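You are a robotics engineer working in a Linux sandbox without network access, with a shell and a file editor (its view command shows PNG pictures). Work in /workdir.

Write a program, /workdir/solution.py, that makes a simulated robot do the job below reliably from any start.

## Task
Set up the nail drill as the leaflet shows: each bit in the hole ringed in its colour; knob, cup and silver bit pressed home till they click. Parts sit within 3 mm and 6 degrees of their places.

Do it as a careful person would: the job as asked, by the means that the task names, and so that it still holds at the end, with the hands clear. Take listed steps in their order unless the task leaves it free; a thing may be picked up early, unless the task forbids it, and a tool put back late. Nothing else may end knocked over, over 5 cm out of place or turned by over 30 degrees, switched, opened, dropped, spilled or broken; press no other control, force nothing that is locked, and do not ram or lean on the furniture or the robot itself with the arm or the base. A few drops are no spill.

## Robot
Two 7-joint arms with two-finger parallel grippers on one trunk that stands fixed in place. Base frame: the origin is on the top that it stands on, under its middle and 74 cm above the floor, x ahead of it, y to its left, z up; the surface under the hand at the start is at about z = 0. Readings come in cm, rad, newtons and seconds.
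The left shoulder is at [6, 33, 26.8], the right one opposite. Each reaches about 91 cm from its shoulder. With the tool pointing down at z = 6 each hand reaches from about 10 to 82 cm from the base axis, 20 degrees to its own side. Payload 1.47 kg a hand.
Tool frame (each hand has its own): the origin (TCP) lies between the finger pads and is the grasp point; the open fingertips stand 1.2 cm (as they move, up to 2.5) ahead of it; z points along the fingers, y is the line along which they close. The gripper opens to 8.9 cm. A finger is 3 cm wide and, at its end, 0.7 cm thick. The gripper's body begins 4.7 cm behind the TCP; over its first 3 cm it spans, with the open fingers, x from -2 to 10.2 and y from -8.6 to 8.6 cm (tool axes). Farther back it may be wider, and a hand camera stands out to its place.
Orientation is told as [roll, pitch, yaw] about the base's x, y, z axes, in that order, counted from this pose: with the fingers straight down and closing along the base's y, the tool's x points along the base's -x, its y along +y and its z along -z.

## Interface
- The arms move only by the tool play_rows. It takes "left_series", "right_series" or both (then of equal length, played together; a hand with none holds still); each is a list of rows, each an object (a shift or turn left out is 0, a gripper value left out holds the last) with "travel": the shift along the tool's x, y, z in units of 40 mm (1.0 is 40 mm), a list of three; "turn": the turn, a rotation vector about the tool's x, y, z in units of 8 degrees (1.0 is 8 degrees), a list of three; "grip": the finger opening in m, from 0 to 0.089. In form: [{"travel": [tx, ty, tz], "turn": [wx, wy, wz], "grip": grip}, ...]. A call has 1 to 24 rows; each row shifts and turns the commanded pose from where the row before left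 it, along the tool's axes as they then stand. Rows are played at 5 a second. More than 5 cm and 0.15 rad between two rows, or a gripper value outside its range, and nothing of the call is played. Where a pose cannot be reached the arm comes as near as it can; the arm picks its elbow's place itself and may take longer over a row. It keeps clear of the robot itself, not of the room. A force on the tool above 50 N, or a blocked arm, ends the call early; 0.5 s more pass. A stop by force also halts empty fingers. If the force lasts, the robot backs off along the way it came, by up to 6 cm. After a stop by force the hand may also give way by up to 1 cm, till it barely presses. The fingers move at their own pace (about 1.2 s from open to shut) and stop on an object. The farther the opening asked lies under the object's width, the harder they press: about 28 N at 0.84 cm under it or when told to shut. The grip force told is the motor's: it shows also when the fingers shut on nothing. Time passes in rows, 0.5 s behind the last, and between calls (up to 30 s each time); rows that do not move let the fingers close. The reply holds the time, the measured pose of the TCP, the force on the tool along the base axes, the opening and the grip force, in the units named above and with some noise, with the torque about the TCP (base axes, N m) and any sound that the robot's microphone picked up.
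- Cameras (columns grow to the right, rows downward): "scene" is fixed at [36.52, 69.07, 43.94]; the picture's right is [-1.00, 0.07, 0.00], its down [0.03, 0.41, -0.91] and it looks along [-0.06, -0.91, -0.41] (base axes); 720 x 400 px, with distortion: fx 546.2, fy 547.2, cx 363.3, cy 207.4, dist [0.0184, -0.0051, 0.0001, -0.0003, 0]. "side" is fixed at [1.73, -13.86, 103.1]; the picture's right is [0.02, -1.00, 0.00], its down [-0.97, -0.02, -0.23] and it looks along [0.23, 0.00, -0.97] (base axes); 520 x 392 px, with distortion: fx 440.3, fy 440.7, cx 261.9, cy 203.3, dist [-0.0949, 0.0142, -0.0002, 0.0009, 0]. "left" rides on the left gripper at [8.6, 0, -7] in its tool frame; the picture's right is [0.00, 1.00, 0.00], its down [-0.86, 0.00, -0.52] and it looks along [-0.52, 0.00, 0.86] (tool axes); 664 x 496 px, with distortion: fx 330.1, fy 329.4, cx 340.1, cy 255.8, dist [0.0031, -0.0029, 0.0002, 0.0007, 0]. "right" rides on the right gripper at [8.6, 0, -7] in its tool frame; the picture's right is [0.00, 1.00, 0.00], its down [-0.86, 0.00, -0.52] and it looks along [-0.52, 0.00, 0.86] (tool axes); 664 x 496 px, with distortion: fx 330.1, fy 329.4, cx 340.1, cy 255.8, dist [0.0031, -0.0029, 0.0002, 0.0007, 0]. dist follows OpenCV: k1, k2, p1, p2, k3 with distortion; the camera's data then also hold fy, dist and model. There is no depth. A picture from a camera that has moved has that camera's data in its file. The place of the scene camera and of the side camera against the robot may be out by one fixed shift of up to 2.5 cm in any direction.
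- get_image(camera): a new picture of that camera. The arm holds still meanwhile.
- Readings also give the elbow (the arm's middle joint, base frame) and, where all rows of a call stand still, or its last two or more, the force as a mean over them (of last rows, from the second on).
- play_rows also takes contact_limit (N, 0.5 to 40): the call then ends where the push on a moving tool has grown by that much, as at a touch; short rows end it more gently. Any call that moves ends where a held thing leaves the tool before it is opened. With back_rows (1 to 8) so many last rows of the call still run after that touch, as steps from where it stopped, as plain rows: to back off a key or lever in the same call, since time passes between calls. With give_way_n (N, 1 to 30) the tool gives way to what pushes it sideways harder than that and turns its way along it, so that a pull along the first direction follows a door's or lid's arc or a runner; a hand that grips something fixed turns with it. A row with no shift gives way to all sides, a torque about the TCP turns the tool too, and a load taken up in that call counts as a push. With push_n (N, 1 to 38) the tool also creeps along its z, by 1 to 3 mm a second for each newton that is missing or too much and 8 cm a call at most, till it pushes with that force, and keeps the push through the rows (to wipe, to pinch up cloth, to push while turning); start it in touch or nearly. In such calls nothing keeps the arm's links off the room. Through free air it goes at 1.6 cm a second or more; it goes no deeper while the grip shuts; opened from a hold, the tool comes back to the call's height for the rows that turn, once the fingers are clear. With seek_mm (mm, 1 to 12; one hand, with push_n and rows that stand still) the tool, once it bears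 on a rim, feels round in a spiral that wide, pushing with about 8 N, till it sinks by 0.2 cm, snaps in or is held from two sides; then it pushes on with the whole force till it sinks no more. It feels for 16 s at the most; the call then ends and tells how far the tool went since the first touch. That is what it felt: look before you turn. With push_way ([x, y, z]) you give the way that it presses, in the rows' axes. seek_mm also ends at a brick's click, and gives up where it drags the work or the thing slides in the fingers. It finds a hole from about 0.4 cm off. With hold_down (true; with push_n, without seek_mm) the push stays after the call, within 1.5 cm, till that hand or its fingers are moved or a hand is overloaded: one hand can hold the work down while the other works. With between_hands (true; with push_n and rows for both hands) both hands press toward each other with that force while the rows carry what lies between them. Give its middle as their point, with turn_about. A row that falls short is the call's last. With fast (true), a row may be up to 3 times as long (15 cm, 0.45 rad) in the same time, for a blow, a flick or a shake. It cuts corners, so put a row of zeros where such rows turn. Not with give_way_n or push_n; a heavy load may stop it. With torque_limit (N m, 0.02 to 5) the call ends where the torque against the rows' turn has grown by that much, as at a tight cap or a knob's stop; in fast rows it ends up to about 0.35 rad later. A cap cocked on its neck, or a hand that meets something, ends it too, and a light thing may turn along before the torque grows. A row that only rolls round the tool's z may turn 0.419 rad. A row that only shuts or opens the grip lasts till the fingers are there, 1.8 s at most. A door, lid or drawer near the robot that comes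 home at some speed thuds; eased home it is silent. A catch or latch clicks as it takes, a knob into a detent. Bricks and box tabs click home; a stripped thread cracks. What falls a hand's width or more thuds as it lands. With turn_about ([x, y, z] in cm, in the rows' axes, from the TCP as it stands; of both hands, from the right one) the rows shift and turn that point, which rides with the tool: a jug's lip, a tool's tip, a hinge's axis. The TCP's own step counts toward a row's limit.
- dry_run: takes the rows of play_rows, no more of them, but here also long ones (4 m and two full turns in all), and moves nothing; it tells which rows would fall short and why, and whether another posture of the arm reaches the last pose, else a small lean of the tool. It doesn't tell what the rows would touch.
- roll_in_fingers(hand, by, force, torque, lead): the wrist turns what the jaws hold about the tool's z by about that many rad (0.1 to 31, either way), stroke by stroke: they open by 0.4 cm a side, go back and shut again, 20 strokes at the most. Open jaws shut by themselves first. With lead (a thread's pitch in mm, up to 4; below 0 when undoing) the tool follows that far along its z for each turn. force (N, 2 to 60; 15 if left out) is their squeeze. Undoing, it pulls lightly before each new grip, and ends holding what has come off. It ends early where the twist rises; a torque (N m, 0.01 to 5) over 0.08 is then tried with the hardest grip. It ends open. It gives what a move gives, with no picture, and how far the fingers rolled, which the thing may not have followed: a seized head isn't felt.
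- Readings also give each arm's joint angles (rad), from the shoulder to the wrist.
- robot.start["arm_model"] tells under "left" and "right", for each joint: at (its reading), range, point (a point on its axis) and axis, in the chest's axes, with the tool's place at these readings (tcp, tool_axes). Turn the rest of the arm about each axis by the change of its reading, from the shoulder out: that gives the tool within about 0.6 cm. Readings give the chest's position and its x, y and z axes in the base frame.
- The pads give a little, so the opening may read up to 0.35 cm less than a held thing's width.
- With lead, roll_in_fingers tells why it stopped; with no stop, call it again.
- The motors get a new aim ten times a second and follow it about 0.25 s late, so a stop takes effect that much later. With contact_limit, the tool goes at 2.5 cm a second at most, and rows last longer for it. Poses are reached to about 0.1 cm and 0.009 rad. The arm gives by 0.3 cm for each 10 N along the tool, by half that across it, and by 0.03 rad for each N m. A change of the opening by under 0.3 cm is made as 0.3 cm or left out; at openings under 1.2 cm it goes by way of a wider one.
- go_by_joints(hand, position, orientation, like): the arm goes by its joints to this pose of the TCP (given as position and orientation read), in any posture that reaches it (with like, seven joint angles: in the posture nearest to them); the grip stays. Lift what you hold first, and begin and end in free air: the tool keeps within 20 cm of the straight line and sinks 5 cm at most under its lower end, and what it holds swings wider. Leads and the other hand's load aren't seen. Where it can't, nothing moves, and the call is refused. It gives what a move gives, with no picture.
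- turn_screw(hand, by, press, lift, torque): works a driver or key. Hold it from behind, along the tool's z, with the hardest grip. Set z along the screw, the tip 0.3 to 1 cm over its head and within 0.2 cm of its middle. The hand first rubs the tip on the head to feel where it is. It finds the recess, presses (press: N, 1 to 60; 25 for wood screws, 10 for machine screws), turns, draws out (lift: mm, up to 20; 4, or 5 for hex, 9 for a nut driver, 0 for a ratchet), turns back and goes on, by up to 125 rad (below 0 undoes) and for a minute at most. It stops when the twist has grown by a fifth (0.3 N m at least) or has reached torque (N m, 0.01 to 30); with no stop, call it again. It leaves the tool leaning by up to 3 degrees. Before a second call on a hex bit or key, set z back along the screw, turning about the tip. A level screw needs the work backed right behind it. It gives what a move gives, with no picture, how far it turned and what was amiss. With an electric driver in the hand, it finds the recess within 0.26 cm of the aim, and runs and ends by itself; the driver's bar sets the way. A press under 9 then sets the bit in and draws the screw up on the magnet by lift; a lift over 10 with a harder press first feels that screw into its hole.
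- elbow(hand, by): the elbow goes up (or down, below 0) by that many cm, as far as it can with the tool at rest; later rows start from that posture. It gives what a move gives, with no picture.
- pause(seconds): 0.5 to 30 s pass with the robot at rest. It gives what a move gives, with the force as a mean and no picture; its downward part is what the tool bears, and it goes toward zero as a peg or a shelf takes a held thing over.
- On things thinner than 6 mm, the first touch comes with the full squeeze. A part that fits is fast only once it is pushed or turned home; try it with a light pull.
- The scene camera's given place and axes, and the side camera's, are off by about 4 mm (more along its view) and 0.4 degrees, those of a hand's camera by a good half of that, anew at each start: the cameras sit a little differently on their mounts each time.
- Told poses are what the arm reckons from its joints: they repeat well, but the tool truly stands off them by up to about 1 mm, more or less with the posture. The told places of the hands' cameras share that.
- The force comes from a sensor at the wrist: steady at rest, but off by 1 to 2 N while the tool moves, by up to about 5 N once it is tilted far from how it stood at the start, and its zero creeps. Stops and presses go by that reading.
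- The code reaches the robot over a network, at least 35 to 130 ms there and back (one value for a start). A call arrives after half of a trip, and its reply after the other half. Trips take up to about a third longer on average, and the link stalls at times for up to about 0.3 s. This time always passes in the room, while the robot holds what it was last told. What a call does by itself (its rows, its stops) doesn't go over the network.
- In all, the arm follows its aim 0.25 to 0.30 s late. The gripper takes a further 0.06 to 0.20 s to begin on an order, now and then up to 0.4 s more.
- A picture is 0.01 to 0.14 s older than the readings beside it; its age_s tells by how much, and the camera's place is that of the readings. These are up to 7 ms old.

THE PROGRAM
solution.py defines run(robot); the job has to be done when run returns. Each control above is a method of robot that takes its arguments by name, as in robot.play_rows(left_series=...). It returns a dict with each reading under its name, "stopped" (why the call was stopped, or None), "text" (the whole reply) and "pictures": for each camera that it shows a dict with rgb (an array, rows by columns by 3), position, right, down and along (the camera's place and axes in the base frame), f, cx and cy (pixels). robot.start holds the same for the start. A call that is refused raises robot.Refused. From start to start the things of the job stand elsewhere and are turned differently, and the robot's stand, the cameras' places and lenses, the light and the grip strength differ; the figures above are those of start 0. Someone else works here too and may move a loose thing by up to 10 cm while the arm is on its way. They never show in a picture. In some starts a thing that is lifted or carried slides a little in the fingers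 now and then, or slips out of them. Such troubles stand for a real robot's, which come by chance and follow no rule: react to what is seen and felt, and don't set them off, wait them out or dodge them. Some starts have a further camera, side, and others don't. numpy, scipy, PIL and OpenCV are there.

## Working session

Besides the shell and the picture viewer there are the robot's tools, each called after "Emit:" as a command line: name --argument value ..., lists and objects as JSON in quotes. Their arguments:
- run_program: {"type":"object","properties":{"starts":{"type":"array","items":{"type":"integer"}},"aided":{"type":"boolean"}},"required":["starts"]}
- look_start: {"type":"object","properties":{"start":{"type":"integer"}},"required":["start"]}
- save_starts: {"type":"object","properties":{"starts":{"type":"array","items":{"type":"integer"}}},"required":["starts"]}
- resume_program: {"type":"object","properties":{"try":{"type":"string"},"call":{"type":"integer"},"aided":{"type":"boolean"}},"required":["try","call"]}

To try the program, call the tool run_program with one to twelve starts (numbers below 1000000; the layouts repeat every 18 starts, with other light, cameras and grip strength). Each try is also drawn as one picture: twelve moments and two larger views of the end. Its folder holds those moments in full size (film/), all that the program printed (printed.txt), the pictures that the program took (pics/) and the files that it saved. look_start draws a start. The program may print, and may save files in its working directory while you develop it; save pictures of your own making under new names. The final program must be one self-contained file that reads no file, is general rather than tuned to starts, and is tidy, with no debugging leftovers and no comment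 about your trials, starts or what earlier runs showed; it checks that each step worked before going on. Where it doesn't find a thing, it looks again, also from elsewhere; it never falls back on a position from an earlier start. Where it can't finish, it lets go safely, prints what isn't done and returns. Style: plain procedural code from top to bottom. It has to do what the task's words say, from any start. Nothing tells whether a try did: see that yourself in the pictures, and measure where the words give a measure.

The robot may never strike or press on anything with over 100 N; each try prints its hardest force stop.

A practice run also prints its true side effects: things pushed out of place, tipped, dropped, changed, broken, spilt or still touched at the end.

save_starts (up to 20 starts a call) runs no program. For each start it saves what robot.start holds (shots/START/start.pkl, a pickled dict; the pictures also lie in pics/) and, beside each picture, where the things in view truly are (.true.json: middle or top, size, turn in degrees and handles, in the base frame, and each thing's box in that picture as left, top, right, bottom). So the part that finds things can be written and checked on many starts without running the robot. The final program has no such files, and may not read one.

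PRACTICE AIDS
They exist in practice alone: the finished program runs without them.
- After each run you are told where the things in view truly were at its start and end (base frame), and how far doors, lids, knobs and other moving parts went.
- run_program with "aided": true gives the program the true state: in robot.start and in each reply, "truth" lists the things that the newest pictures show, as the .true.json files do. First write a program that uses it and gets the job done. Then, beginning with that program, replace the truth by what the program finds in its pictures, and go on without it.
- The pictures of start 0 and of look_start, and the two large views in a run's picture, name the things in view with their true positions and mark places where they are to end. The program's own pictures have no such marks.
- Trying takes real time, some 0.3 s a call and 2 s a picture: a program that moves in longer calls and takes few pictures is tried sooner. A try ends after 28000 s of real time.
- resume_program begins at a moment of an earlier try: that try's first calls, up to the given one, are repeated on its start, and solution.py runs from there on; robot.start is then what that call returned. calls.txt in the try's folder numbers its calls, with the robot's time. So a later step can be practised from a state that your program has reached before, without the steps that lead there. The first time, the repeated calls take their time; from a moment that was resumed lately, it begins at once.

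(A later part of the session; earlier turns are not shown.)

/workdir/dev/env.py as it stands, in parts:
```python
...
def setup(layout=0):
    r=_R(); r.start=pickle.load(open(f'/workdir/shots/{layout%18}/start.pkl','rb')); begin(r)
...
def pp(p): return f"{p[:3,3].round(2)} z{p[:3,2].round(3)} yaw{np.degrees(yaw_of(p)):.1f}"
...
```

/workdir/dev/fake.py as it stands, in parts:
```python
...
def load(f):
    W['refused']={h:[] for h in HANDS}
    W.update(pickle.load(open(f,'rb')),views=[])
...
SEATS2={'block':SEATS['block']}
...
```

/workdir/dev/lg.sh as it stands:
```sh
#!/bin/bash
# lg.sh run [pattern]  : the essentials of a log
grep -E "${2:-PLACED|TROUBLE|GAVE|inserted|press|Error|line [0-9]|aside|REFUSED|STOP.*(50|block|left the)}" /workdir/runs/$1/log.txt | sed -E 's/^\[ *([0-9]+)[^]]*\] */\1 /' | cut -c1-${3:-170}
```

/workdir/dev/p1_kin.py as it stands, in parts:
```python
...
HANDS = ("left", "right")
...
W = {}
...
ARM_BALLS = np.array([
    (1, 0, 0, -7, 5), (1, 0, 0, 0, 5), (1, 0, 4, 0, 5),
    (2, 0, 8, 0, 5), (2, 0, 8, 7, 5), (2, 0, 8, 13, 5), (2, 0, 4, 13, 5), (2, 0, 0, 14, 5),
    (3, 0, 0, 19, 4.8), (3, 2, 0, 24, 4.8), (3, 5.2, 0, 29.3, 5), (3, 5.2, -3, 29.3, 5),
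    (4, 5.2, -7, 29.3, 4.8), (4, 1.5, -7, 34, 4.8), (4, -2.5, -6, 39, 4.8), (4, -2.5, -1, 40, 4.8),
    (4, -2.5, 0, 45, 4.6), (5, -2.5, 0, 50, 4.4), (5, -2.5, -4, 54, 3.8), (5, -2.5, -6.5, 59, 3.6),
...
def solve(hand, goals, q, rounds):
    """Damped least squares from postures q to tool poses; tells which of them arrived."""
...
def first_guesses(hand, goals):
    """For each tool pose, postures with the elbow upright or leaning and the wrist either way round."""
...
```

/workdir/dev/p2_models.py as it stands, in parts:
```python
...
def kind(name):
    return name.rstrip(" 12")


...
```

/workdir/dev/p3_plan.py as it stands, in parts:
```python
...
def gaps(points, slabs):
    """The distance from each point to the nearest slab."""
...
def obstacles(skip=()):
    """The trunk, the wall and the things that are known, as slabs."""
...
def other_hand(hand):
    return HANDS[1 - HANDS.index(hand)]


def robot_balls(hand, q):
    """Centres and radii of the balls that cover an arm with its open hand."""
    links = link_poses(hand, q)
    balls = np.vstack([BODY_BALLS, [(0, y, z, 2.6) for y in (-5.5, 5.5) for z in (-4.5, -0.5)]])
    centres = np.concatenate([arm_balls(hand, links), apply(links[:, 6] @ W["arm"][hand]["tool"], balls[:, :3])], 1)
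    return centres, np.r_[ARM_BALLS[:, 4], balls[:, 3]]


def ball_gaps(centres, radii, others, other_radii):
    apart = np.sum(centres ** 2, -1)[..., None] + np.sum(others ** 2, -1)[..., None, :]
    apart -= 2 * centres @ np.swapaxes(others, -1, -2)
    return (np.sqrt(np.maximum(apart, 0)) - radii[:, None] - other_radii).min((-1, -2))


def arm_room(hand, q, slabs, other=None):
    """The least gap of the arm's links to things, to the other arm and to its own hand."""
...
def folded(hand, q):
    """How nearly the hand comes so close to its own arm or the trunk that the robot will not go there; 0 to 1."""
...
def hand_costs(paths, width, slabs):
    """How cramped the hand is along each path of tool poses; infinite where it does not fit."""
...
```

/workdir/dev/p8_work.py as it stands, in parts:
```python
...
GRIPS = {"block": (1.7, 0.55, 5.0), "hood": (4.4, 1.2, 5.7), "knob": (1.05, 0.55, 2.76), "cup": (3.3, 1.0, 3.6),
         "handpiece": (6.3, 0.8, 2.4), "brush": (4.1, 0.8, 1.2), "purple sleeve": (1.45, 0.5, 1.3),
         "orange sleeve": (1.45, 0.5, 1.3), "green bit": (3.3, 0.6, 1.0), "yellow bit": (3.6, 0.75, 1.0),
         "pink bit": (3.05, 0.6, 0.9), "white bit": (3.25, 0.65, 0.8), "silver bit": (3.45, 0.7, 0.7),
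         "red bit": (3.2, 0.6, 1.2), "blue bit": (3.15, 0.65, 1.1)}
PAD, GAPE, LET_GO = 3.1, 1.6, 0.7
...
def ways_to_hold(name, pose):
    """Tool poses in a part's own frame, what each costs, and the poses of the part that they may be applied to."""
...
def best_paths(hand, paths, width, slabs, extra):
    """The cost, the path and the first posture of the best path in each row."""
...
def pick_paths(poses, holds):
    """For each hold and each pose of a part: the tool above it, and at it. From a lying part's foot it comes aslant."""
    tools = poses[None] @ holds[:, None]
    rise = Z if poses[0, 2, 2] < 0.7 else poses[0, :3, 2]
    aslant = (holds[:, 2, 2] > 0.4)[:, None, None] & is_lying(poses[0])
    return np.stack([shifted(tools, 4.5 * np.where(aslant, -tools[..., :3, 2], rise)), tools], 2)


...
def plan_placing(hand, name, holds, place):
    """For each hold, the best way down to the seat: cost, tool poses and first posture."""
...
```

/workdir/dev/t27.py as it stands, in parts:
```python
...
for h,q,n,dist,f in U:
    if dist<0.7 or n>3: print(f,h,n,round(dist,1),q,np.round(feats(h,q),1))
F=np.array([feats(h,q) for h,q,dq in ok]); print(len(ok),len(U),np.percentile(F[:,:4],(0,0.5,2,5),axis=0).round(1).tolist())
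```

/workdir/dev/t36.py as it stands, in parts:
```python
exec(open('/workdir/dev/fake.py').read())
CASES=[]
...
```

Emit:
run_program --starts '[7,8,9,10,11,12,13,14,15,16,17,5]' --aided true

```text
start 7: the program ran to its end; ended at 1005 s after 518 calls; force stops 0; side effects: none; picture: runs/020_start7/film.png
truly, at the start (base frame, cm): bit block middle [13.3, 10.7, 1.7], turned -37.0 degrees; green bullet bit middle [34.6, 20.6, 3.0], turned 87.0 degrees; yellow barrel bit middle [35.0, 30.2, 2.8], turned 87.0 degrees; pink cone bit middle [34.2, 14.2, 2.8], turned 87.0 degrees; blue ball bit middle [44.5, 7.8, 0.4], turned -93.0 degrees; white flame bit middle [34.4, 17.4, 2.8], turned 87.0 degrees; red drum bit middle [21.8, 24.0, 0.6], turned -3.0 degrees; wire brush middle [34.1, 11.1, 3.7], turned 87.0 degrees; orange sanding sleeve middle [46.5, -8.3, 1.0], turned 86.0 degrees; orange sanding sleeve middle [17.2, -10.7, 1.0], turned 168.0 degrees; purple sanding sleeve middle [33.2, -26.8, 1.0], turned 6.0 degrees; purple sanding sleeve middle [27.3, -26.2, 1.0], turned -31.0 degrees; clear hood middle [48.4, 29.9, 2.8], turned 40.0 degrees; drill handpiece middle [44.8, -23.1, 1.8], turned -2.0 degrees; speed knob middle [42.0, -12.4, 0.9], turned 77.0 degrees; charging cup middle [39.7, -35.1, 1.8], turned 146.0 degrees
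truly, at the end (base frame, cm): bit block middle [32.4, -1.3, 6.1], turned -91.0 degrees; green bullet bit middle [34.0, 4.5, 7.3], turned 156.0 degrees; yellow barrel bit middle [34.0, 1.6, 7.1], turned -135.0 degrees; pink cone bit middle [33.9, -1.4, 7.1], turned 44.0 degrees; red drum bit middle [31.0, -1.2, 6.8], turned 71.0 degrees; wire brush middle [26.5, 5.0, 6.3], turned -46.0 degrees; orange sanding sleeve middle [33.9, -7.1, 7.4], turned 41.0 degrees; orange sanding sleeve middle [33.9, -4.2, 7.4], turned -66.0 degrees; purple sanding sleeve middle [30.9, -7.1, 7.4], turned 19.0 degrees; purple sanding sleeve middle [30.9, -4.2, 7.4], turned 4.0 degrees; clear hood middle [32.4, -1.3, 7.8], turned -91.0 degrees; drill handpiece middle [32.6, -13.6, 10.6], turned -125.0 degrees; speed knob middle [26.5, -13.5, 5.9], turned -179.0 degrees; charging cup middle [32.7, -13.5, 6.4], turned -92.0 degrees; silver carbide bit middle [32.6, -13.6, 17.0], turned -178.0 degrees
The nail drill is set up.

start 8: the program ran to its end; ended at 628 s after 336 calls; force stops 0; side effects: none; picture: runs/020_start8/film.png
truly, at the start (base frame, cm): bit block middle [9.2, -14.3, 1.7], turned -101.0 degrees; green bullet bit middle [35.5, 14.6, 3.0], turned 94.0 degrees; yellow barrel bit middle [34.9, 24.2, 2.8], turned 94.0 degrees; pink cone bit middle [35.9, 8.3, 2.8], turned 94.0 degrees; blue ball bit middle [25.5, 18.4, 0.4], turned -125.0 degrees; white flame bit middle [35.7, 11.5, 2.8], turned 94.0 degrees; red drum bit middle [25.9, 3.1, 0.6], turned 33.0 degrees; wire brush middle [36.1, 5.2, 3.7], turned 94.0 degrees; orange sanding sleeve middle [42.0, -0.2, 1.0], turned -64.0 degrees; orange sanding sleeve middle [24.5, -34.7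, 1.0], turned 153.0 degrees; purple sanding sleeve middle [14.9, -28.6, 1.0], turned 72.0 degrees; purple sanding sleeve middle [26.8, -42.2, 1.0], turned 109.0 degrees; clear hood middle [48.6, 16.8, 2.8], turned 122.0 degrees; drill handpiece middle [46.2, -41.3, 1.8], turned -7.0 degrees; speed knob middle [45.8, -22.9, 0.9], turned 72.0 degrees; charging cup middle [43.6, -8.6, 1.8], turned 59.0 degrees
truly, at the end (base frame, cm): bit block middle [32.5, -11.2, 6.1], turned -90.0 degrees; green bullet bit middle [34.0, -5.5, 7.3], turned 45.0 degrees; yellow barrel bit middle [33.9, -8.4, 7.1], turned 87.0 degrees; pink cone bit middle [34.0, -11.2, 7.1], turned 46.0 degrees; blue ball bit middle [31.0, -5.5, 6.8], turned 104.0 degrees; white flame bit middle [30.9, -8.4, 7.1], turned 65.0 degrees; red drum bit middle [31.0, -11.2, 6.8], turned 19.0 degrees; wire brush middle [36.1, 5.1, 3.7], turned 94.0 degrees; orange sanding sleeve middle [42.0, -0.2, 1.0], turned -64.0 degrees; orange sanding sleeve middle [34.0, -14.1, 7.4], turned -9.0 degrees; purple sanding sleeve middle [14.9, -28.6, 1.0], turned 72.0 degrees; purple sanding sleeve middle [26.8, -42.2, 1.0], turned 109.0 degrees; clear hood middle [48.6, 16.8, 2.8], turned 122.0 degrees; drill handpiece middle [46.2, -41.3, 1.8], turned -7.0 degrees; speed knob middle [45.8, -22.9, 0.9], turned 72.0 degrees; charging cup middle [43.6, -8.6, 1.8], turned 59.0 degrees
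the left arm has no free way
the blue bit has to be taken anew
the right arm has no free way
the right arm has no free way
the right arm has no free way
the right arm has no free way
the right arm has no free way
there is no way to take the purple sleeve 1
there is no way to take the purple sleeve 1
Not done: the purple sleeve 1 could not be set in; the purple sleeve 1 is not set in; the orange sleeve 2 is not set in; the purple sleeve 2 is not set in; the hood is not set in; the knob is not set in; the brush is not set in; the cup is not set in; the handpiece is not set in; the silver bit is not set in

start 9: the program ran to its end; ended at 1190 s after 638 calls; force stops 0; side effects: none; picture: runs/020_start9/film.png
truly, at the start (base frame, cm): bit block middle [22.2, 16.9, 1.7], turned 32.0 degrees; green bullet bit middle [37.4, 11.1, 3.0], turned 86.0 degrees; yellow barrel bit middle [38.1, 20.7, 2.8], turned 86.0 degrees; pink cone bit middle [36.9, 4.7, 2.8], turned 86.0 degrees; blue ball bit middle [20.3, -5.4, 0.4], turned -11.0 degrees; white flame bit middle [37.1, 7.9, 2.8], turned 86.0 degrees; red drum bit middle [27.8, 32.5, 0.6], turned -154.0 degrees; wire brush middle [36.7, 1.6, 3.7], turned 86.0 degrees; orange sanding sleeve middle [42.4, -32.9, 1.0], turned -160.0 degrees; orange sanding sleeve middle [43.4, -8.4, 1.0], turned -99.0 degrees; purple sanding sleeve middle [16.2, -31.4, 1.0], turned 6.0 degrees; purple sanding sleeve middle [14.2, -43.0, 1.0], turned -20.0 degrees; clear hood middle [51.4, 17.9, 2.8], turned -174.0 degrees; drill handpiece middle [34.4, -36.8, 1.8], turned 7.0 degrees; speed knob middle [3.3, -44.1, 0.9], turned 172.0 degrees; charging cup middle [27.6, -45.0, 1.8], turned -104.0 degrees
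truly, at the end (base frame, cm): bit block middle [32.5, -11.3, 6.1], turned -90.0 degrees; green bullet bit middle [34.1, -5.5, 7.3], turned 135.0 degrees; yellow barrel bit middle [34.1, -8.4, 7.1], turned 22.0 degrees; pink cone bit middle [34.1, -11.3, 7.1], turned -45.0 degrees; white flame bit middle [31.1, -8.4, 7.1], turned 44.0 degrees; red drum bit middle [31.0, -11.3, 6.8], turned 74.0 degrees; wire brush middle [26.5, -5.0, 6.3], turned 68.0 degrees; orange sanding sleeve middle [34.1, -14.1, 7.4], turned -131.0 degrees; orange sanding sleeve middle [34.1, -17.1, 7.4], turned -70.0 degrees; purple sanding sleeve middle [31.1, -14.2, 7.4], turned -108.0 degrees; purple sanding sleeve middle [31.1, -17.0, 7.4], turned -91.0 degrees; clear hood middle [32.6, -11.3, 7.8], turned 90.0 degrees; drill handpiece middle [32.8, -23.6, 10.6], turned -147.0 degrees; speed knob middle [26.7, -23.5, 5.9], turned -99.0 degrees; charging cup middle [32.9, -23.5, 6.4], turned -124.0 degrees; silver carbide bit middle [32.9, -23.6, 17.0], turned 42.0 degrees
the left arm has no free way
the left arm has no free way
the left arm has no free way
the fingers did not close on the cup
the cup is not where it was
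the handpiece is not where it was
the handpiece is not where it was
the fingers did not close on the handpiece
The nail drill is set up.

start 10: the program ran to its end; ended at 1412 s after 737 calls; force stops 0; side effects: none; picture: runs/020_start10/film.png
truly, at the start (base frame, cm): bit block middle [11.8, 19.7, 1.7], turned 22.0 degrees; green bullet bit middle [31.6, 24.1, 3.0], turned 84.0 degrees; yellow barrel bit middle [32.6, 33.7, 2.8], turned 84.0 degrees; pink cone bit middle [31.0, 17.8, 2.8], turned 84.0 degrees; blue ball bit middle [48.6, -0.9, 0.4], turned 15.0 degrees; white flame bit middle [31.3, 21.0, 2.8], turned 84.0 degrees; red drum bit middle [52.8, 31.3, 0.6], turned -52.0 degrees; wire brush middle [30.6, 14.7, 3.7], turned 84.0 degrees; orange sanding sleeve middle [25.1, -23.2, 1.0], turned 6.0 degrees; orange sanding sleeve middle [46.6, -30.5, 1.0], turned -159.0 degrees; purple sanding sleeve middle [32.0, -46.0, 1.0], turned 104.0 degrees; purple sanding sleeve middle [34.2, -40.7, 1.0], turned 163.0 degrees; clear hood middle [45.2, 15.0, 2.8], turned -75.0 degrees; drill handpiece middle [39.5, -33.8, 1.8], turned 14.0 degrees; speed knob middle [14.5, 3.0, 0.9], turned 87.0 degrees; charging cup middle [16.6, -20.6, 1.8], turned -26.0 degrees
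truly, at the end (base frame, cm): bit block middle [32.6, -1.4, 6.1], turned -90.0 degrees; yellow barrel bit middle [34.1, 1.4, 7.1], turned 112.0 degrees; pink cone bit middle [34.0, -1.5, 7.1], turned 47.0 degrees; white flame bit middle [31.0, 1.4, 7.1], turned 90.0 degrees; red drum bit middle [31.2, -1.3, 6.8], turned -96.0 degrees; wire brush middle [26.5, 4.8, 6.3], turned 113.0 degrees; orange sanding sleeve middle [34.1, -4.2, 7.4], turned 170.0 degrees; orange sanding sleeve middle [34.0, -7.1, 7.4], turned -70.0 degrees; purple sanding sleeve middle [31.1, -7.1, 7.4], turned 149.0 degrees; purple sanding sleeve middle [31.1, -4.2, 7.4], turned -140.0 degrees; clear hood middle [32.6, -1.3, 7.8], turned -90.0 degrees; drill handpiece middle [32.9, -13.8, 10.6], turned -143.0 degrees; speed knob middle [26.7, -13.7, 5.9], turned 15.0 degrees; charging cup middle [32.9, -13.7, 6.4], turned -19.0 degrees; silver carbide bit middle [32.9, -13.8, 17.0], turned -82.0 degrees
the block has to be taken anew
the blue bit does not go in
the blue bit does not go in
the blue bit has to be taken anew
the blue bit has slid in the fingers
the purple sleeve 2 has slid in the fingers
the right arm has no free way
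the right arm has no free way
the right arm has no free way
the right arm has no free way
The nail drill is set up.

start 11: the program ran to its end; ended at 1052 s after 541 calls; force stops 0; side effects: none; picture: runs/020_start11/film.png
truly, at the start (base frame, cm): bit block middle [44.5, 12.1, 1.7], turned -109.0 degrees; green bullet bit middle [34.5, 23.3, 3.0], turned 90.0 degrees; yellow barrel bit middle [34.5, 32.9, 2.8], turned 90.0 degrees; pink cone bit middle [34.5, 16.9, 2.8], turned 90.0 degrees; blue ball bit middle [18.6, 9.2, 0.4], turned -160.0 degrees; white flame bit middle [34.5, 20.1, 2.8], turned 90.0 degrees; red drum bit middle [20.0, 30.3, 0.6], turned 79.0 degrees; wire brush middle [34.5, 13.8, 3.7], turned 90.0 degrees; orange sanding sleeve middle [47.3, -39.9, 1.0], turned -51.0 degrees; orange sanding sleeve middle [18.0, -12.4, 1.0], turned 94.0 degrees; purple sanding sleeve middle [40.1, -38.9, 1.0], turned -135.0 degrees; purple sanding sleeve middle [35.2, -43.0, 1.0], turned -38.0 degrees; clear hood middle [51.2, 27.4, 2.8], turned -159.0 degrees; drill handpiece middle [43.9, -18.0, 1.8], turned -7.0 degrees; speed knob middle [40.2, -32.7, 0.9], turned -119.0 degrees; charging cup middle [29.8, -24.5, 1.8], turned -74.0 degrees
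truly, at the end (base frame, cm): bit block middle [32.5, -1.2, 6.1], turned -90.0 degrees; green bullet bit middle [33.9, 4.5, 7.3], turned 45.0 degrees; yellow barrel bit middle [34.1, 1.8, 7.1], turned -64.0 degrees; blue ball bit middle [31.1, 4.6, 6.8], turned -127.0 degrees; white flame bit middle [31.0, 1.8, 7.1], turned 44.0 degrees; red drum bit middle [31.0, -1.2, 6.8], turned 87.0 degrees; wire brush middle [26.5, 5.0, 6.3], turned 90.0 degrees; orange sanding sleeve middle [34.1, -7.0, 7.4], turned 13.0 degrees; orange sanding sleeve middle [34.0, -4.1, 7.4], turned 121.0 degrees; purple sanding sleeve middle [31.0, -4.1, 7.4], turned 84.0 degrees; purple sanding sleeve middle [31.0, -7.0, 7.4], turned -141.0 degrees; clear hood middle [32.6, -1.2, 7.8], turned -90.0 degrees; drill handpiece middle [32.9, -13.5, 10.6], turned -123.0 degrees; speed knob middle [26.7, -13.5, 5.9], turned -161.0 degrees; charging cup middle [32.9, -13.5, 6.4], turned -90.0 degrees; silver carbide bit middle [33.0, -13.5, 17.0], turned -177.0 degrees
The nail drill is set up.

start 12: the program ran to its end; ended at 2333 s after 960 calls; force stops 1, the hardest at 50 N; side effects: none; picture: runs/020_start12/film.png
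truly, at the start (base frame, cm): bit block middle [30.8, 24.3, 1.7], turned 64.0 degrees; green bullet bit middle [26.5, 5.2, 3.0], turned -177.0 degrees; yellow barrel bit middle [16.9, 4.7, 2.8], turned -177.0 degrees; pink cone bit middle [32.9, 5.6, 2.8], turned -177.0 degrees; blue ball bit middle [20.5, -5.7, 0.4], turned 43.0 degrees; white flame bit middle [29.7, 5.4, 2.8], turned -177.0 degrees; red drum bit middle [14.3, -5.2, 0.6], turned 53.0 degrees; wire brush middle [36.0, 5.7, 3.7], turned -177.0 degrees; orange sanding sleeve middle [69.3, 10.1, 1.0], turned 86.0 degrees; orange sanding sleeve middle [67.2, -23.8, 1.0], turned 92.0 degrees; purple sanding sleeve middle [58.4, 19.3, 1.0], turned -110.0 degrees; purple sanding sleeve middle [49.1, -10.6, 1.0], turned 94.0 degrees; clear hood middle [40.9, -23.4, 2.8], turned -12.0 degrees; drill handpiece middle [85.0, 7.9, 1.8], turned 88.0 degrees; speed knob middle [47.6, 14.2, 0.9], turned 119.0 degrees; charging cup middle [77.7, 15.4, 1.8], turned 176.0 degrees
truly, at the end (base frame, cm): bit block middle [51.1, 2.0, 6.1], turned 1.0 degrees; green bullet bit middle [45.3, 3.3, 7.2], turned 110.0 degrees; yellow barrel bit middle [48.1, 3.5, 7.1], turned 45.0 degrees; pink cone bit middle [50.9, 3.4, 7.1], turned -133.0 degrees; blue ball bit middle [45.2, 0.5, 6.8], turned -176.0 degrees; white flame bit middle [48.1, 0.3, 7.1], turned 134.0 degrees; red drum bit middle [51.0, 0.6, 6.8], turned 180.0 degrees; wire brush middle [44.9, -4.1, 6.3], turned 136.0 degrees; orange sanding sleeve middle [54.0, 3.5, 7.4], turned 0.0 degrees; orange sanding sleeve middle [56.8, 3.6, 7.4], turned 12.0 degrees; purple sanding sleeve middle [54.0, 0.6, 7.4], turned -133.0 degrees; purple sanding sleeve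 middle [56.9, 0.7, 7.4], turned -147.0 degrees; clear hood middle [51.1, 2.0, 7.8], turned 1.0 degrees; drill handpiece middle [61.5, 21.4, 1.2], turned -66.0 degrees; speed knob middle [63.4, -3.6, 5.9], turned 142.0 degrees; charging cup middle [63.4, 2.6, 6.4], turned -150.0 degrees
the handpiece has to be taken anew
the handpiece does not go in
the handpiece does not go in
the handpiece does not go in
the handpiece does not go in
the handpiece is not seen in its place
Not done: the cup is not pressed home; the handpiece is not found; the silver bit has nothing to go into; the silver bit is not set in

start 13: the program ran to its end; ended at 1206 s after 616 calls; force stops 0; side effects: none; picture: runs/020_start13/film.png
truly, at the start (base frame, cm): bit block middle [8.6, 10.6, 1.7], turned 178.0 degrees; green bullet bit middle [29.5, 18.3, 3.0], turned 90.0 degrees; yellow barrel bit middle [29.5, 27.9, 2.8], turned 90.0 degrees; pink cone bit middle [29.5, 11.9, 2.8], turned 90.0 degrees; blue ball bit middle [14.1, 24.0, 0.4], turned 92.0 degrees; white flame bit middle [29.5, 15.1, 2.8], turned 90.0 degrees; red drum bit middle [7.2, 19.4, 0.6], turned 83.0 degrees; wire brush middle [29.5, 8.8, 3.7], turned 90.0 degrees; orange sanding sleeve middle [18.0, -35.6, 1.0], turned 23.0 degrees; orange sanding sleeve middle [44.6, -26.2, 1.0], turned 24.0 degrees; purple sanding sleeve middle [39.2, -21.8, 1.0], turned -113.0 degrees; purple sanding sleeve middle [29.4, -49.8, 1.0], turned -155.0 degrees; clear hood middle [47.0, 22.3, 2.8], turned -55.0 degrees; drill handpiece middle [29.2, -34.4, 1.8], turned -26.0 degrees; speed knob middle [44.1, -14.6, 0.9], turned -50.0 degrees; charging cup middle [11.1, -18.5, 1.8], turned 19.0 degrees
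truly, at the end (base frame, cm): bit block middle [27.3, -6.2, 6.1], turned -89.0 degrees; green bullet bit middle [28.6, -0.4, 7.3], turned 1.0 degrees; yellow barrel bit middle [28.6, -3.4, 7.1], turned 113.0 degrees; pink cone bit middle [28.8, -6.2, 7.1], turned 47.0 degrees; blue ball bit middle [25.7, -0.5, 6.8], turned 160.0 degrees; white flame bit middle [25.7, -3.4, 7.1], turned 90.0 degrees; red drum bit middle [25.8, -6.3, 6.8], turned -82.0 degrees; wire brush middle [21.1, -0.2, 6.3], turned -22.0 degrees; orange sanding sleeve middle [28.9, -9.1, 7.4], turned -56.0 degrees; orange sanding sleeve middle [28.9, -12.0, 7.4], turned 23.0 degrees; purple sanding sleeve middle [25.8, -9.2, 7.4], turned -124.0 degrees; purple sanding sleeve middle [25.9, -12.1, 7.4], turned 125.0 degrees; clear hood middle [27.3, -6.2, 7.8], turned -89.0 degrees; drill handpiece middle [27.9, -18.5, 10.6], turned -146.0 degrees; speed knob middle [21.7, -18.7, 5.9], turned -28.0 degrees; charging cup middle [27.9, -18.5, 6.4], turned -56.0 degrees
the left arm was stopped on its way: stopped (left hand): the held thing left the tool; the commanded pose is now the measured one
the cup has to be taken anew
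The nail drill is set up.

start 14: the simulator could not run this start; take another

start 15: the simulator could not run this start; take another

start 16: the simulator could not run this start; take another

start 17: the program ran to its end; ended at 1083 s after 550 calls; force stops 0; side effects: none; picture: runs/020_start17/film.png
truly, at the start (base frame, cm): bit block middle [12.5, 17.6, 1.7], turned -104.0 degrees; green bullet bit middle [33.0, 24.7, 3.0], turned 89.0 degrees; yellow barrel bit middle [33.1, 34.3, 2.8], turned 89.0 degrees; pink cone bit middle [32.9, 18.3, 2.8], turned 89.0 degrees; blue ball bit middle [20.4, 3.3, 0.4], turned -136.0 degrees; white flame bit middle [32.9, 21.5, 2.8], turned 89.0 degrees; red drum bit middle [38.9, 37.4, 0.6], turned 57.0 degrees; wire brush middle [32.8, 15.2, 3.7], turned 89.0 degrees; orange sanding sleeve middle [44.0, -10.2, 1.0], turned -105.0 degrees; orange sanding sleeve middle [38.6, -37.1, 1.0], turned -26.0 degrees; purple sanding sleeve middle [23.7, -33.4, 1.0], turned -136.0 degrees; purple sanding sleeve middle [14.3, -20.3, 1.0], turned 129.0 degrees; clear hood middle [51.2, 19.0, 2.8], turned -137.0 degrees; drill handpiece middle [40.5, -28.3, 1.8], turned 15.0 degrees; speed knob middle [17.7, -32.4, 0.9], turned 120.0 degrees; charging cup middle [42.3, 5.6, 1.8], turned 143.0 degrees
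truly, at the end (base frame, cm): bit block middle [32.5, -1.3, 6.1], turned -90.0 degrees; green bullet bit middle [33.9, 4.4, 7.2], turned 19.0 degrees; yellow barrel bit middle [34.0, 1.7, 7.1], turned -86.0 degrees; pink cone bit middle [34.0, -1.2, 7.1], turned 111.0 degrees; blue ball bit middle [30.9, 4.5, 6.8], turned -98.0 degrees; red drum bit middle [31.0, -1.3, 6.8], turned 103.0 degrees; wire brush middle [26.5, 4.9, 6.3], turned 68.0 degrees; orange sanding sleeve middle [34.0, -7.1, 7.4], turned -73.0 degrees; orange sanding sleeve middle [34.0, -4.2, 7.4], turned -82.0 degrees; purple sanding sleeve middle [31.0, -4.1, 7.4], turned 171.0 degrees; purple sanding sleeve middle [31.0, -7.1, 7.4], turned -110.0 degrees; clear hood middle [32.5, -1.3, 7.8], turned -90.0 degrees; drill handpiece middle [32.9, -13.6, 10.6], turned -145.0 degrees; speed knob middle [26.7, -13.6, 6.0], turned 59.0 degrees; charging cup middle [32.9, -13.6, 6.4], turned -95.0 degrees; silver carbide bit middle [32.9, -13.6, 17.0], turned -86.0 degrees
The nail drill is set up.

start 5: the program ran to its end; ended at 765 s after 361 calls; force stops 0; side effects: none; picture: runs/020_start5/film.png
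truly, at the start (base frame, cm): bit block middle [7.2, 19.2, 1.7], turned -53.0 degrees; green bullet bit middle [35.2, 32.2, 3.0], turned 97.0 degrees; yellow barrel bit middle [34.1, 41.7, 2.8], turned 97.0 degrees; pink cone bit middle [36.0, 25.9, 2.8], turned 97.0 degrees; blue ball bit middle [34.5, 47.9, 0.4], turned -55.0 degrees; white flame bit middle [35.6, 29.0, 2.8], turned 97.0 degrees; red drum bit middle [45.5, 4.7, 0.6], turned -8.0 degrees; wire brush middle [36.3, 22.8, 3.7], turned 97.0 degrees; orange sanding sleeve middle [17.3, -37.2, 1.0], turned 114.0 degrees; orange sanding sleeve middle [25.0, -20.3, 1.0], turned 117.0 degrees; purple sanding sleeve middle [4.2, -24.2, 1.0], turned 170.0 degrees; purple sanding sleeve middle [28.7, -19.5, 1.0], turned 25.0 degrees; clear hood middle [51.6, 27.1, 2.8], turned -9.0 degrees; drill handpiece middle [36.9, -21.2, 1.8], turned 30.0 degrees; speed knob middle [26.4, -32.1, 0.9], turned -163.0 degrees; charging cup middle [16.5, 3.1, 1.8], turned 29.0 degrees
truly, at the end (base frame, cm): bit block middle [32.5, 3.7, 6.1], turned -90.0 degrees; red drum bit middle [31.0, 3.7, 6.8], turned 94.0 degrees; wire brush middle [36.2, 22.6, 3.7], turned 96.0 degrees; orange sanding sleeve middle [17.3, -37.2, 1.0], turned 114.0 degrees; purple sanding sleeve middle [4.2, -24.2, 1.0], turned 170.0 degrees; purple sanding sleeve middle [31.0, 0.8, 7.4], turned 34.0 degrees; clear hood middle [51.6, 27.1, 2.8], turned -9.0 degrees; drill handpiece middle [36.9, -21.2, 1.8], turned 30.0 degrees; speed knob middle [26.4, -32.1, 0.9], turned -163.0 degrees; charging cup middle [16.5, 3.1, 1.8], turned 29.0 degrees; handpiece rest middle [36.2, -20.0, 0.7], turned -60.0 degrees; nail drill base middle [30.5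, 0.0, 3.0], turned -90.0 degrees; bit strip middle [35.0, 33.7, 1.0], turned -84.0 degrees
the block has to be taken anew
the blue bit has to be taken anew
the orange sleeve 2 is not where it was
the orange sleeve 2 is not where it was
the orange sleeve 2 is not where it was
the orange sleeve 2 is not where it was
the orange sleeve 2 is not where it was
the orange sleeve 2 is not where it was
the orange sleeve 2 is not where it was
Not done: the orange sleeve 2 could not be set in; the orange sleeve 2 is not set in; the purple sleeve 2 is not set in; the hood is not set in; the knob is not set in; the brush is not set in; the cup is not set in; the handpiece is not set in; the silver bit is not set in
```

```bash
cd /workdir; ls runs | grep 020; for s in 14 15 16; do ls runs/020_start$s 2>/dev/null | wc -l; tail -n 2 runs/020_start$s/log.txt 2>/dev/null | cut -c1-200; done; free -g | head -2; df -h . | tail -1; du -sh runs; dev/lg.sh 020_start8 "plan |TROUBLE|stand_at|aside|PLACED|REFUSED|hunt" 150 | awk '{k=$0; sub(/^[0-9]+ /,"",k); if(k!=p)print; p=k}' | head -60
```

```text
020_start10
020_start11
020_start12
020_start13
020_start14
020_start15
020_start16
020_start17
020_start5
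020_start7
020_start8
020_start9
17
[  32   70.6   244 cpu  35]   rack white bit [0.22 0.18 0.37 0.61]
[  32   70.6   244 cpu  35]   rack silver bit [0.2  0.22 0.43]
16
[  31   69.2   241 cpu  34]   rack silver bit [0.29 0.25 0.47]
[  31   69.2   243 cpu  35] found red bit 0.65 [45.05  5.77  0.55] z[ 0.02 -1.    0.  ] yaw0.9
23
[  44   96.9   268 cpu  44]     look left [27.53  3.87  9.13] z[ 0.01  0.01 -1.  ] yaw-89.8
[  45   96.9   269 cpu  44]     look right [36.96 -9.88 10.76] z[-0.5   0.82 -0.27] yaw33.1
               total        used        free      shared  buff/cache   available
Mem:               3           0           2           0           0           3
/dev/vda        252G  4.4G   77G   6% /
2.8G	runs
31 plan block left 3.6 6.6 [-0.45  0.    3.37] z[ 0.26  0.   -0.97] yaw0.0
38 TROUBLE the left arm has no free way
63 PLACED block 0.74 [0.07 0.09 0.05] z[ 0. -0.  1.] yaw0.1
67 plan red bit right 7.8 2.8 [-2.27  0.    3.4 ] z[ 0.91  0.   -0.41] yaw180.0
92 PLACED red bit 0.5 [ 0.03  0.02 -0.15] z[ 0.   -0.01  1.  ] yaw-0.2
92 plan blue bit right 6.7 2.7 [-2.2   0.    4.08] z[1.   0.   0.01] yaw180.0
102 aside blue bit 3.2 [23.38 13.38  2.91] z[ 0.1   0.1  -0.99] yaw45.0
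110 TROUBLE the blue bit has to be taken anew
110 plan blue bit right 3.6 2.7 [-2.04  0.    4.4 ] z[ 0.56  0.   -0.83] yaw180.0
116 plan blue bit right 4.5 2.7 [-2.1   0.    3.76] z[ 0.96  0.   -0.27] yaw0.0
121 plan blue bit right 2.9 2.7 [-2.06  0.    4.39] z[ 0.57  0.   -0.82] yaw180.0
146 PLACED blue bit 0.73 [-0.   -0.08  0.03] z[-0.01 -0.01  1.  ] yaw89.8
146 plan green bit right 0.2 2.6 [-0.    0.    5.21] z[ 0.  0. -1.] yaw180.0
174 PLACED green bit 0.73 [ 0.03 -0.03  0.03] z[ 0.01 -0.01  1.  ] yaw-44.5
174 plan yellow bit right 0.3 2.6 [-0.    0.    5.36] z[ 0.  0. -1.] yaw180.0
200 PLACED yellow bit 0.75 [0.04 0.01 0.13] z[0.02 0.   1.  ] yaw-22.3
200 plan pink bit right 1.0 2.5 [-0.    0.    4.95] z[ 0.  0. -1.] yaw180.0
227 PLACED pink bit 0.7 [ 0.04 -0.02  0.04] z[ 0.01 -0.01  1.  ] yaw-44.8
227 plan white bit right 0.3 2.4 [-0.   0.   5.1] z[ 0.  0. -1.] yaw180.0
254 PLACED white bit 0.67 [ 0.06 -0.06  0.03] z[ 0.01 -0.01  1.  ] yaw-44.7
254 plan orange sleeve 1 right 1.2 2.9 [-0.    0.    3.46] z[ 0.  0. -1.] yaw180.0
264 REFUSED go_by_joints it found no way there; nothing moved [ 0.79 -0.41 -0.31  2.67  0.68  0.4  -0.47]
265 REFUSED go_by_joints it found no way there; nothing moved [ 0.92 -0.44 -0.51  2.69  1.11  0.11 -0.4 ]
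266 REFUSED go_by_joints it found no way there; nothing moved [ 1.11 -0.88 -0.06  2.35  0.63  0.4  -0.61]
266 REFUSED go_by_joints it found no way there; nothing moved [ 1.23 -0.77 -0.67  2.17  1.35 -0.12 -0.67]
285 PLACED orange sleeve 1 0.75 [-0.02  0.02  0.02] z[-0. -0.  1.] yaw-22.2
285 plan purple sleeve 1 right 10.3 2.9 [-1.01  0.    3.19] z[ 0.5   0.   -0.87] yaw180.0
287 REFUSED go_by_joints it found no way there; nothing moved [ 1.55 -0.81 -0.81  3.02 -0.63  1.41  0.17]
290 TROUBLE the right arm has no free way
290 plan purple sleeve 1 right 10.4 2.9 [-1.01  0.    3.19] z[ 0.5   0.   -0.87] yaw180.0
290 REFUSED go_by_joints it found no way there; nothing moved [ 1.05 -0.63 -0.22  3.05 -0.3   1.24 -0.14]
292 REFUSED go_by_joints it found no way there; nothing moved [ 1.1  -0.65 -0.28  3.04 -0.33  1.25 -0.11]
292 TROUBLE the right arm has no free way
292 plan purple sleeve 1 right 10.4 2.9 [-1.01  0.    3.19] z[ 0.5   0.   -0.87] yaw180.0
293 REFUSED go_by_joints it found no way there; nothing moved [ 0.85 -0.62  0.03  3.06 -0.17  1.21 -0.25]
295 REFUSED go_by_joints it found no way there; nothing moved [ 0.87 -0.64  0.    3.04 -0.18  1.24 -0.24]
295 TROUBLE the right arm has no free way
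295 hunt ['purple sleeve 1'] [ 18.  -28.    0.5]
297 plan purple sleeve 1 right 11.1 2.9 [-1.01  0.    3.19] z[ 0.5   0.   -0.87] yaw180.0
297 REFUSED go_by_joints it found no way there; nothing moved [-0.09 -0.64  0.11  3.06  0.25  1.23  0.2 ]
300 TROUBLE the right arm has no free way
300 plan purple sleeve 1 right 11.1 2.9 [-1.01  0.    3.19] z[ 0.5   0.   -0.87] yaw180.0
301 REFUSED go_by_joints it found no way there; nothing moved [ 0.59 -0.66  0.33  3.06  0.    1.2  -0.41]
302 REFUSED go_by_joints it found no way there; nothing moved [ 0.43 -0.68  0.27  3.04  0.05  1.25 -0.21]
303 TROUBLE the right arm has no free way
303 hunt ['purple sleeve 1'] [ 18.  -28.    0.5]
307 hunt ['purple sleeve 1'] [  4.  -22.    0.5]
309 hunt ['purple sleeve 1'] [ 30.  -40.    0.5]
311 plan purple sleeve 1 left inf 2.9 [-1.6   0.   -1.17] z[0.71 0.   0.71] yaw0.0
311 TROUBLE there is no way to take the purple sleeve 1
311 plan purple sleeve 1 left inf 2.9 [-1.6   0.   -1.17] z[0.71 0.   0.71] yaw0.0
311 TROUBLE there is no way to take the purple sleeve 1
```

```bash
cd /workdir && cat > dev/t38.py <<'E'
exec(open('/workdir/dev/fake.py').read())
d,c,n=sys.argv[1:4]; setup(int(d.split('start')[1])); load(f'/workdir/runs/{d}/c{int(c):04d}.pkl')
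pose=W['at'][n]; holds,costs,poses=ways_to_hold(n,pose); ways=pick_paths(poses,holds); slabs=obstacles((n,)); width=GRIPS[kind(n)][2]
print(pp(pose),W['park'])
hc=hand_costs(ways.reshape(-1,2,4,4),width+GAPE,slabs).reshape(ways.shape[:2])
print('hand fits',np.isfinite(hc).sum(1))
for hand in HANDS:
    cost,paths,q=best_paths(hand,ways,width+GAPE,slabs,costs[:,None])
    print(hand,cost.round(1), plan_placing(hand,n,holds,SEATS2[n])[0].round(1))
    for i in np.argsort(cost)[:2]:
        if np.isfinite(cost[i]): print('   ',q[i].round(2),'room',arm_room(hand,q[i][None],slabs,W['park'][other_hand(hand)]),'folded',folded(hand,q[i][None]),pp(paths[i,1]))
    P=ways[np.isfinite(hc)]
    g=first_guesses(hand,P[:,-1]); qq,ok=solve(hand,np.repeat(P[:,-1],g.shape[1],0),g.reshape(-1,7),16); qq=qq[ok]
    cen,r=robot_balls(hand,qq); link=np.r_[ARM_BALLS[:,0],np.full(len(r)-len(ARM_BALLS),7)]; mv=(link>2)&(link<7)
    oc,orr=robot_balls(other_hand(hand),W['park'][other_hand(hand)])
    a=(gaps(cen[:,mv],slabs)-r[mv]).min(1); b=ball_gaps(cen,r,oc[0],orr)
    print('   ik',len(qq),'things',np.percentile(a,(50,90,100)).round(1),'other',np.percentile(b,(50,90,100)).round(1),'both',np.sort(np.minimum(a,b-2))[-3:].round(1))
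E
python dev/t38.py 020_start8 285 "purple sleeve 1"; sed -i 's/if dist<0.7 or n>3/if (dist<0.45 or n>3) and f>"020"/' dev/t27.py; python dev/t27.py | cut -c1-150
```

```text
[ 15.17 -28.39  -0.  ] z[0. 0. 1.] yaw47.4 {'left': array([-0.789, -0.806, -0.019,  2.26 , -0.009,  1.684, -0.803]), 'right': array([-0.789, -0.803, -0.023,  2.257, -0.007,  1.686, -0.806])}
hand fits [0 0 5 4 4 4]
left [inf inf inf inf inf inf] [1.6 0.8 1.1 1.7 1.5 1.9]
   ik 90 things [ 7.4 10.3 10.5] other [2.6 4.5 5.8] both [3.5 3.8 3.8]
right [ inf  inf 10.6 10.6  9.3 10.9] [1.7 1.5 1.5 1.1 1.1 2.2]
    [ 1.55 -0.81 -0.81  3.02 -0.63  1.41  0.17] room [4.295] folded [0.902] [ 15.52 -27.45   3.19] z[-0.172 -0.47  -0.866] yaw69.9
    [ 0.42  0.14  0.81  2.73  2.77 -0.85 -0.03] room [2.448] folded [1.] [ 15.13 -27.39   3.19] z[ 0.021 -0.5   -0.866] yaw-87.6
   ik 70 things [ 8.6 10.5 10.5] other [30.4 41.6 44.5] both [10.5 10.5 10.5]
[[-3.054 -2.025 -3.054 -0.052 -3.054 -1.658 -3.054]
 [ 3.054  2.059  3.054  3.159  3.054  3.107  3.054]]
020_start12 l 3 0.4 [ 0.5   0.16  0.8   2.37 -1.25  2.44 -2.35] [12.5 16.  13.3  0.7 33.1 18.2 37.4]
020_start12 l 3 0.4 [ 1.09  0.05  0.15  2.57 -1.61  2.74  0.78] [13.  14.7 13.1  0.4 28.8 18.4 47.3]
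020_start13 r 2 0.4 [ 1.32 -0.7  -0.32  2.35  1.5  -0.48  1.58] [ 20.4  23.7  23.7   0.8  45.5 -10.   52.2]
020_start7/ l 4 0.2 [ 1.1   0.23 -0.62  0.96 -1.25  2.96 -1.98] [ 6.4 21.6 28.9  0.1 26.1 29.5 64.1]
020_start8/ r 1 0.4 [ 1.23 -0.77 -0.67  2.17  1.35 -0.12 -0.67] [ 23.1  30.6  37.6   1.   56.3 -24.3  58. ]
020_start8/ r 4 0.2 [ 1.55 -0.81 -0.81  3.02 -0.63  1.41  0.17] [  4.2  17.8   1.4   0.1  15.4 -27.4   7.6]
020_start8/ r 4 0.1 [ 1.05 -0.63 -0.22  3.05 -0.3   1.24 -0.14] [  4.2  16.7   1.4   0.1  15.5 -27.5   7.6]
020_start8/ r 4 0.1 [ 0.85 -0.62  0.03  3.06 -0.17  1.21 -0.25] [  4.2  16.2   1.2   0.1  15.4 -27.7   7.5]
020_start8/ r 4 0.1 [-0.09 -0.64  0.11  3.06  0.25  1.23  0.2 ] [  4.2  14.2   1.2   0.1  16.2 -29.1   7.7]
020_start8/ r 2 0.4 [ 0.59 -0.66  0.33  3.06  0.    1.2  -0.41] [  4.3  16.    1.4   0.1  15.7 -27.7   7.8]
020_start8/ r 2 0.1 [ 0.43 -0.68  0.27  3.04  0.05  1.25 -0.21] [  4.   16.5   3.2   0.1  15.7 -28.3   8.5]
020_start9/ l 4 0.2 [1.16 1.1  0.18 0.83 0.31 1.47 1.03] [ 25.5  20.2   3.8   0.9  17.  -31.8   7.7]
020_start9/ l 4 0.1 [ 1.3   1.1  -0.14  0.82  0.58  1.52  0.94] [ 25.5  17.6   3.7   0.9  16.9 -31.8   7.6]
020_start9/ l 7 0.1 [ 0.97  1.17  0.65  0.84 -0.11  1.45  1.19] [ 25.5  21.6   3.7   0.9  16.9 -31.8   7.9]
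3119 96 [[1.0, -0.9, -6.1, -0.0], [3.3, 6.3, -0.3, 0.2], [4.6, 9.1, 2.1, 0.2], [6.6, 11.7, 4.6, 0.4]]
```

```bash
cd /workdir && grep -h " dry " runs/*/log.txt | cut -c1-330 | head -5; grep -h "out of reach" runs/02*/log.txt runs/019*/log.txt | sed -E 's/.*\(row [0-9]+: //; s/[0-9.]+ (cm|rad)/N/g' | sort | uniq -c | sort -rn | head; grep -rh "dry_run" runs/*/calls.txt | head -3 | cut -c1-300; dev/lg.sh 020_start9 "plan (purp|knob|cup|hand)|TROUBLE|recheck (cup|hand)|landing" 170 | tail -24
```

```text
     28 the arm is stretched; short by N and N)']
      4 the arm would meet the robot's body; short by N and N)"]
41 32.9 s dry_run
42 33.0 s dry_run
43 33.0 s dry_run
489 plan cup right 1.4 5.2 [-1.26  0.    4.09] z[ 0.91  0.   -0.41] yaw0.0
491 recheck cup 0.53 [ 27.07 -47.15   1.85] z[0.23 0.97 0.  ] yaw166.4 -> [ 27.14 -47.07   1.84] z[0.23 0.97 0.  ] yaw166.4
493 pick landing [ 0.01 -0.04  0.04]
496 TROUBLE the fingers did not close on the cup
496 plan cup right 1.4 5.2 [-1.26  0.    4.09] z[ 0.91  0.   -0.41] yaw0.0
497 recheck cup 0.33 [ 27.14 -47.07   1.84] z[0.23 0.97 0.  ] yaw166.4 -> None
497 TROUBLE the cup is not where it was
500 plan cup right 1.4 5.2 [-1.26  0.    4.09] z[ 0.91  0.   -0.41] yaw0.0
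504 recheck cup 0.62 [ 26.61 -52.75   1.81] z[0.19 0.98 0.  ] yaw169.0 -> [ 26.71 -52.58   1.83] z[0.19 0.98 0.  ] yaw169.1
506 pick landing [-0.01 -0.12  0.03]
531 plan handpiece right 1.2 4.0 [-1.93  0.    6.85] z[ 0.85  0.   -0.53] yaw0.0
539 recheck handpiece 0.33 [ 34.46 -30.93   1.8 ] z[ 0.03 -1.    0.  ] yaw1.5 -> None
539 TROUBLE the handpiece is not where it was
541 plan handpiece right 6.9 4.0 [-1.82  0.    5.39] z[0.99 0.   0.14] yaw180.0
543 recheck handpiece 0.33 [ 33.33 -36.02   1.8 ] z[0.1  0.99 0.  ] yaw174.4 -> None
543 TROUBLE the handpiece is not where it was
545 plan handpiece right 1.0 4.0 [-1.66  0.    7.5 ] z[ 0.56  0.   -0.83] yaw180.0
548 recheck handpiece 0.34 [ 33.59 -31.31   1.21] z[ 0.12 -0.99  0.  ] yaw7.0 -> [ 33.74 -30.95   1.22] z[ 0.12 -0.99  0.  ] yaw6.7
550 pick landing [ 0.01 -0.01 -0.02]
553 TROUBLE the fingers did not close on the handpiece
555 plan handpiece right 1.0 4.0 [-1.89  0.    7.05] z[ 0.77  0.   -0.64] yaw180.0
557 recheck handpiece 0.54 [ 33.72 -30.86   1.81] z[ 0.12 -0.99  0.  ] yaw6.8 -> [ 33.75 -30.97   1.82] z[ 0.12 -0.99  0.  ] yaw6.7
559 pick landing [ 0.01  0.01 -0.05]
589 pick landing [-0.07 -0.07 -0.11]
```

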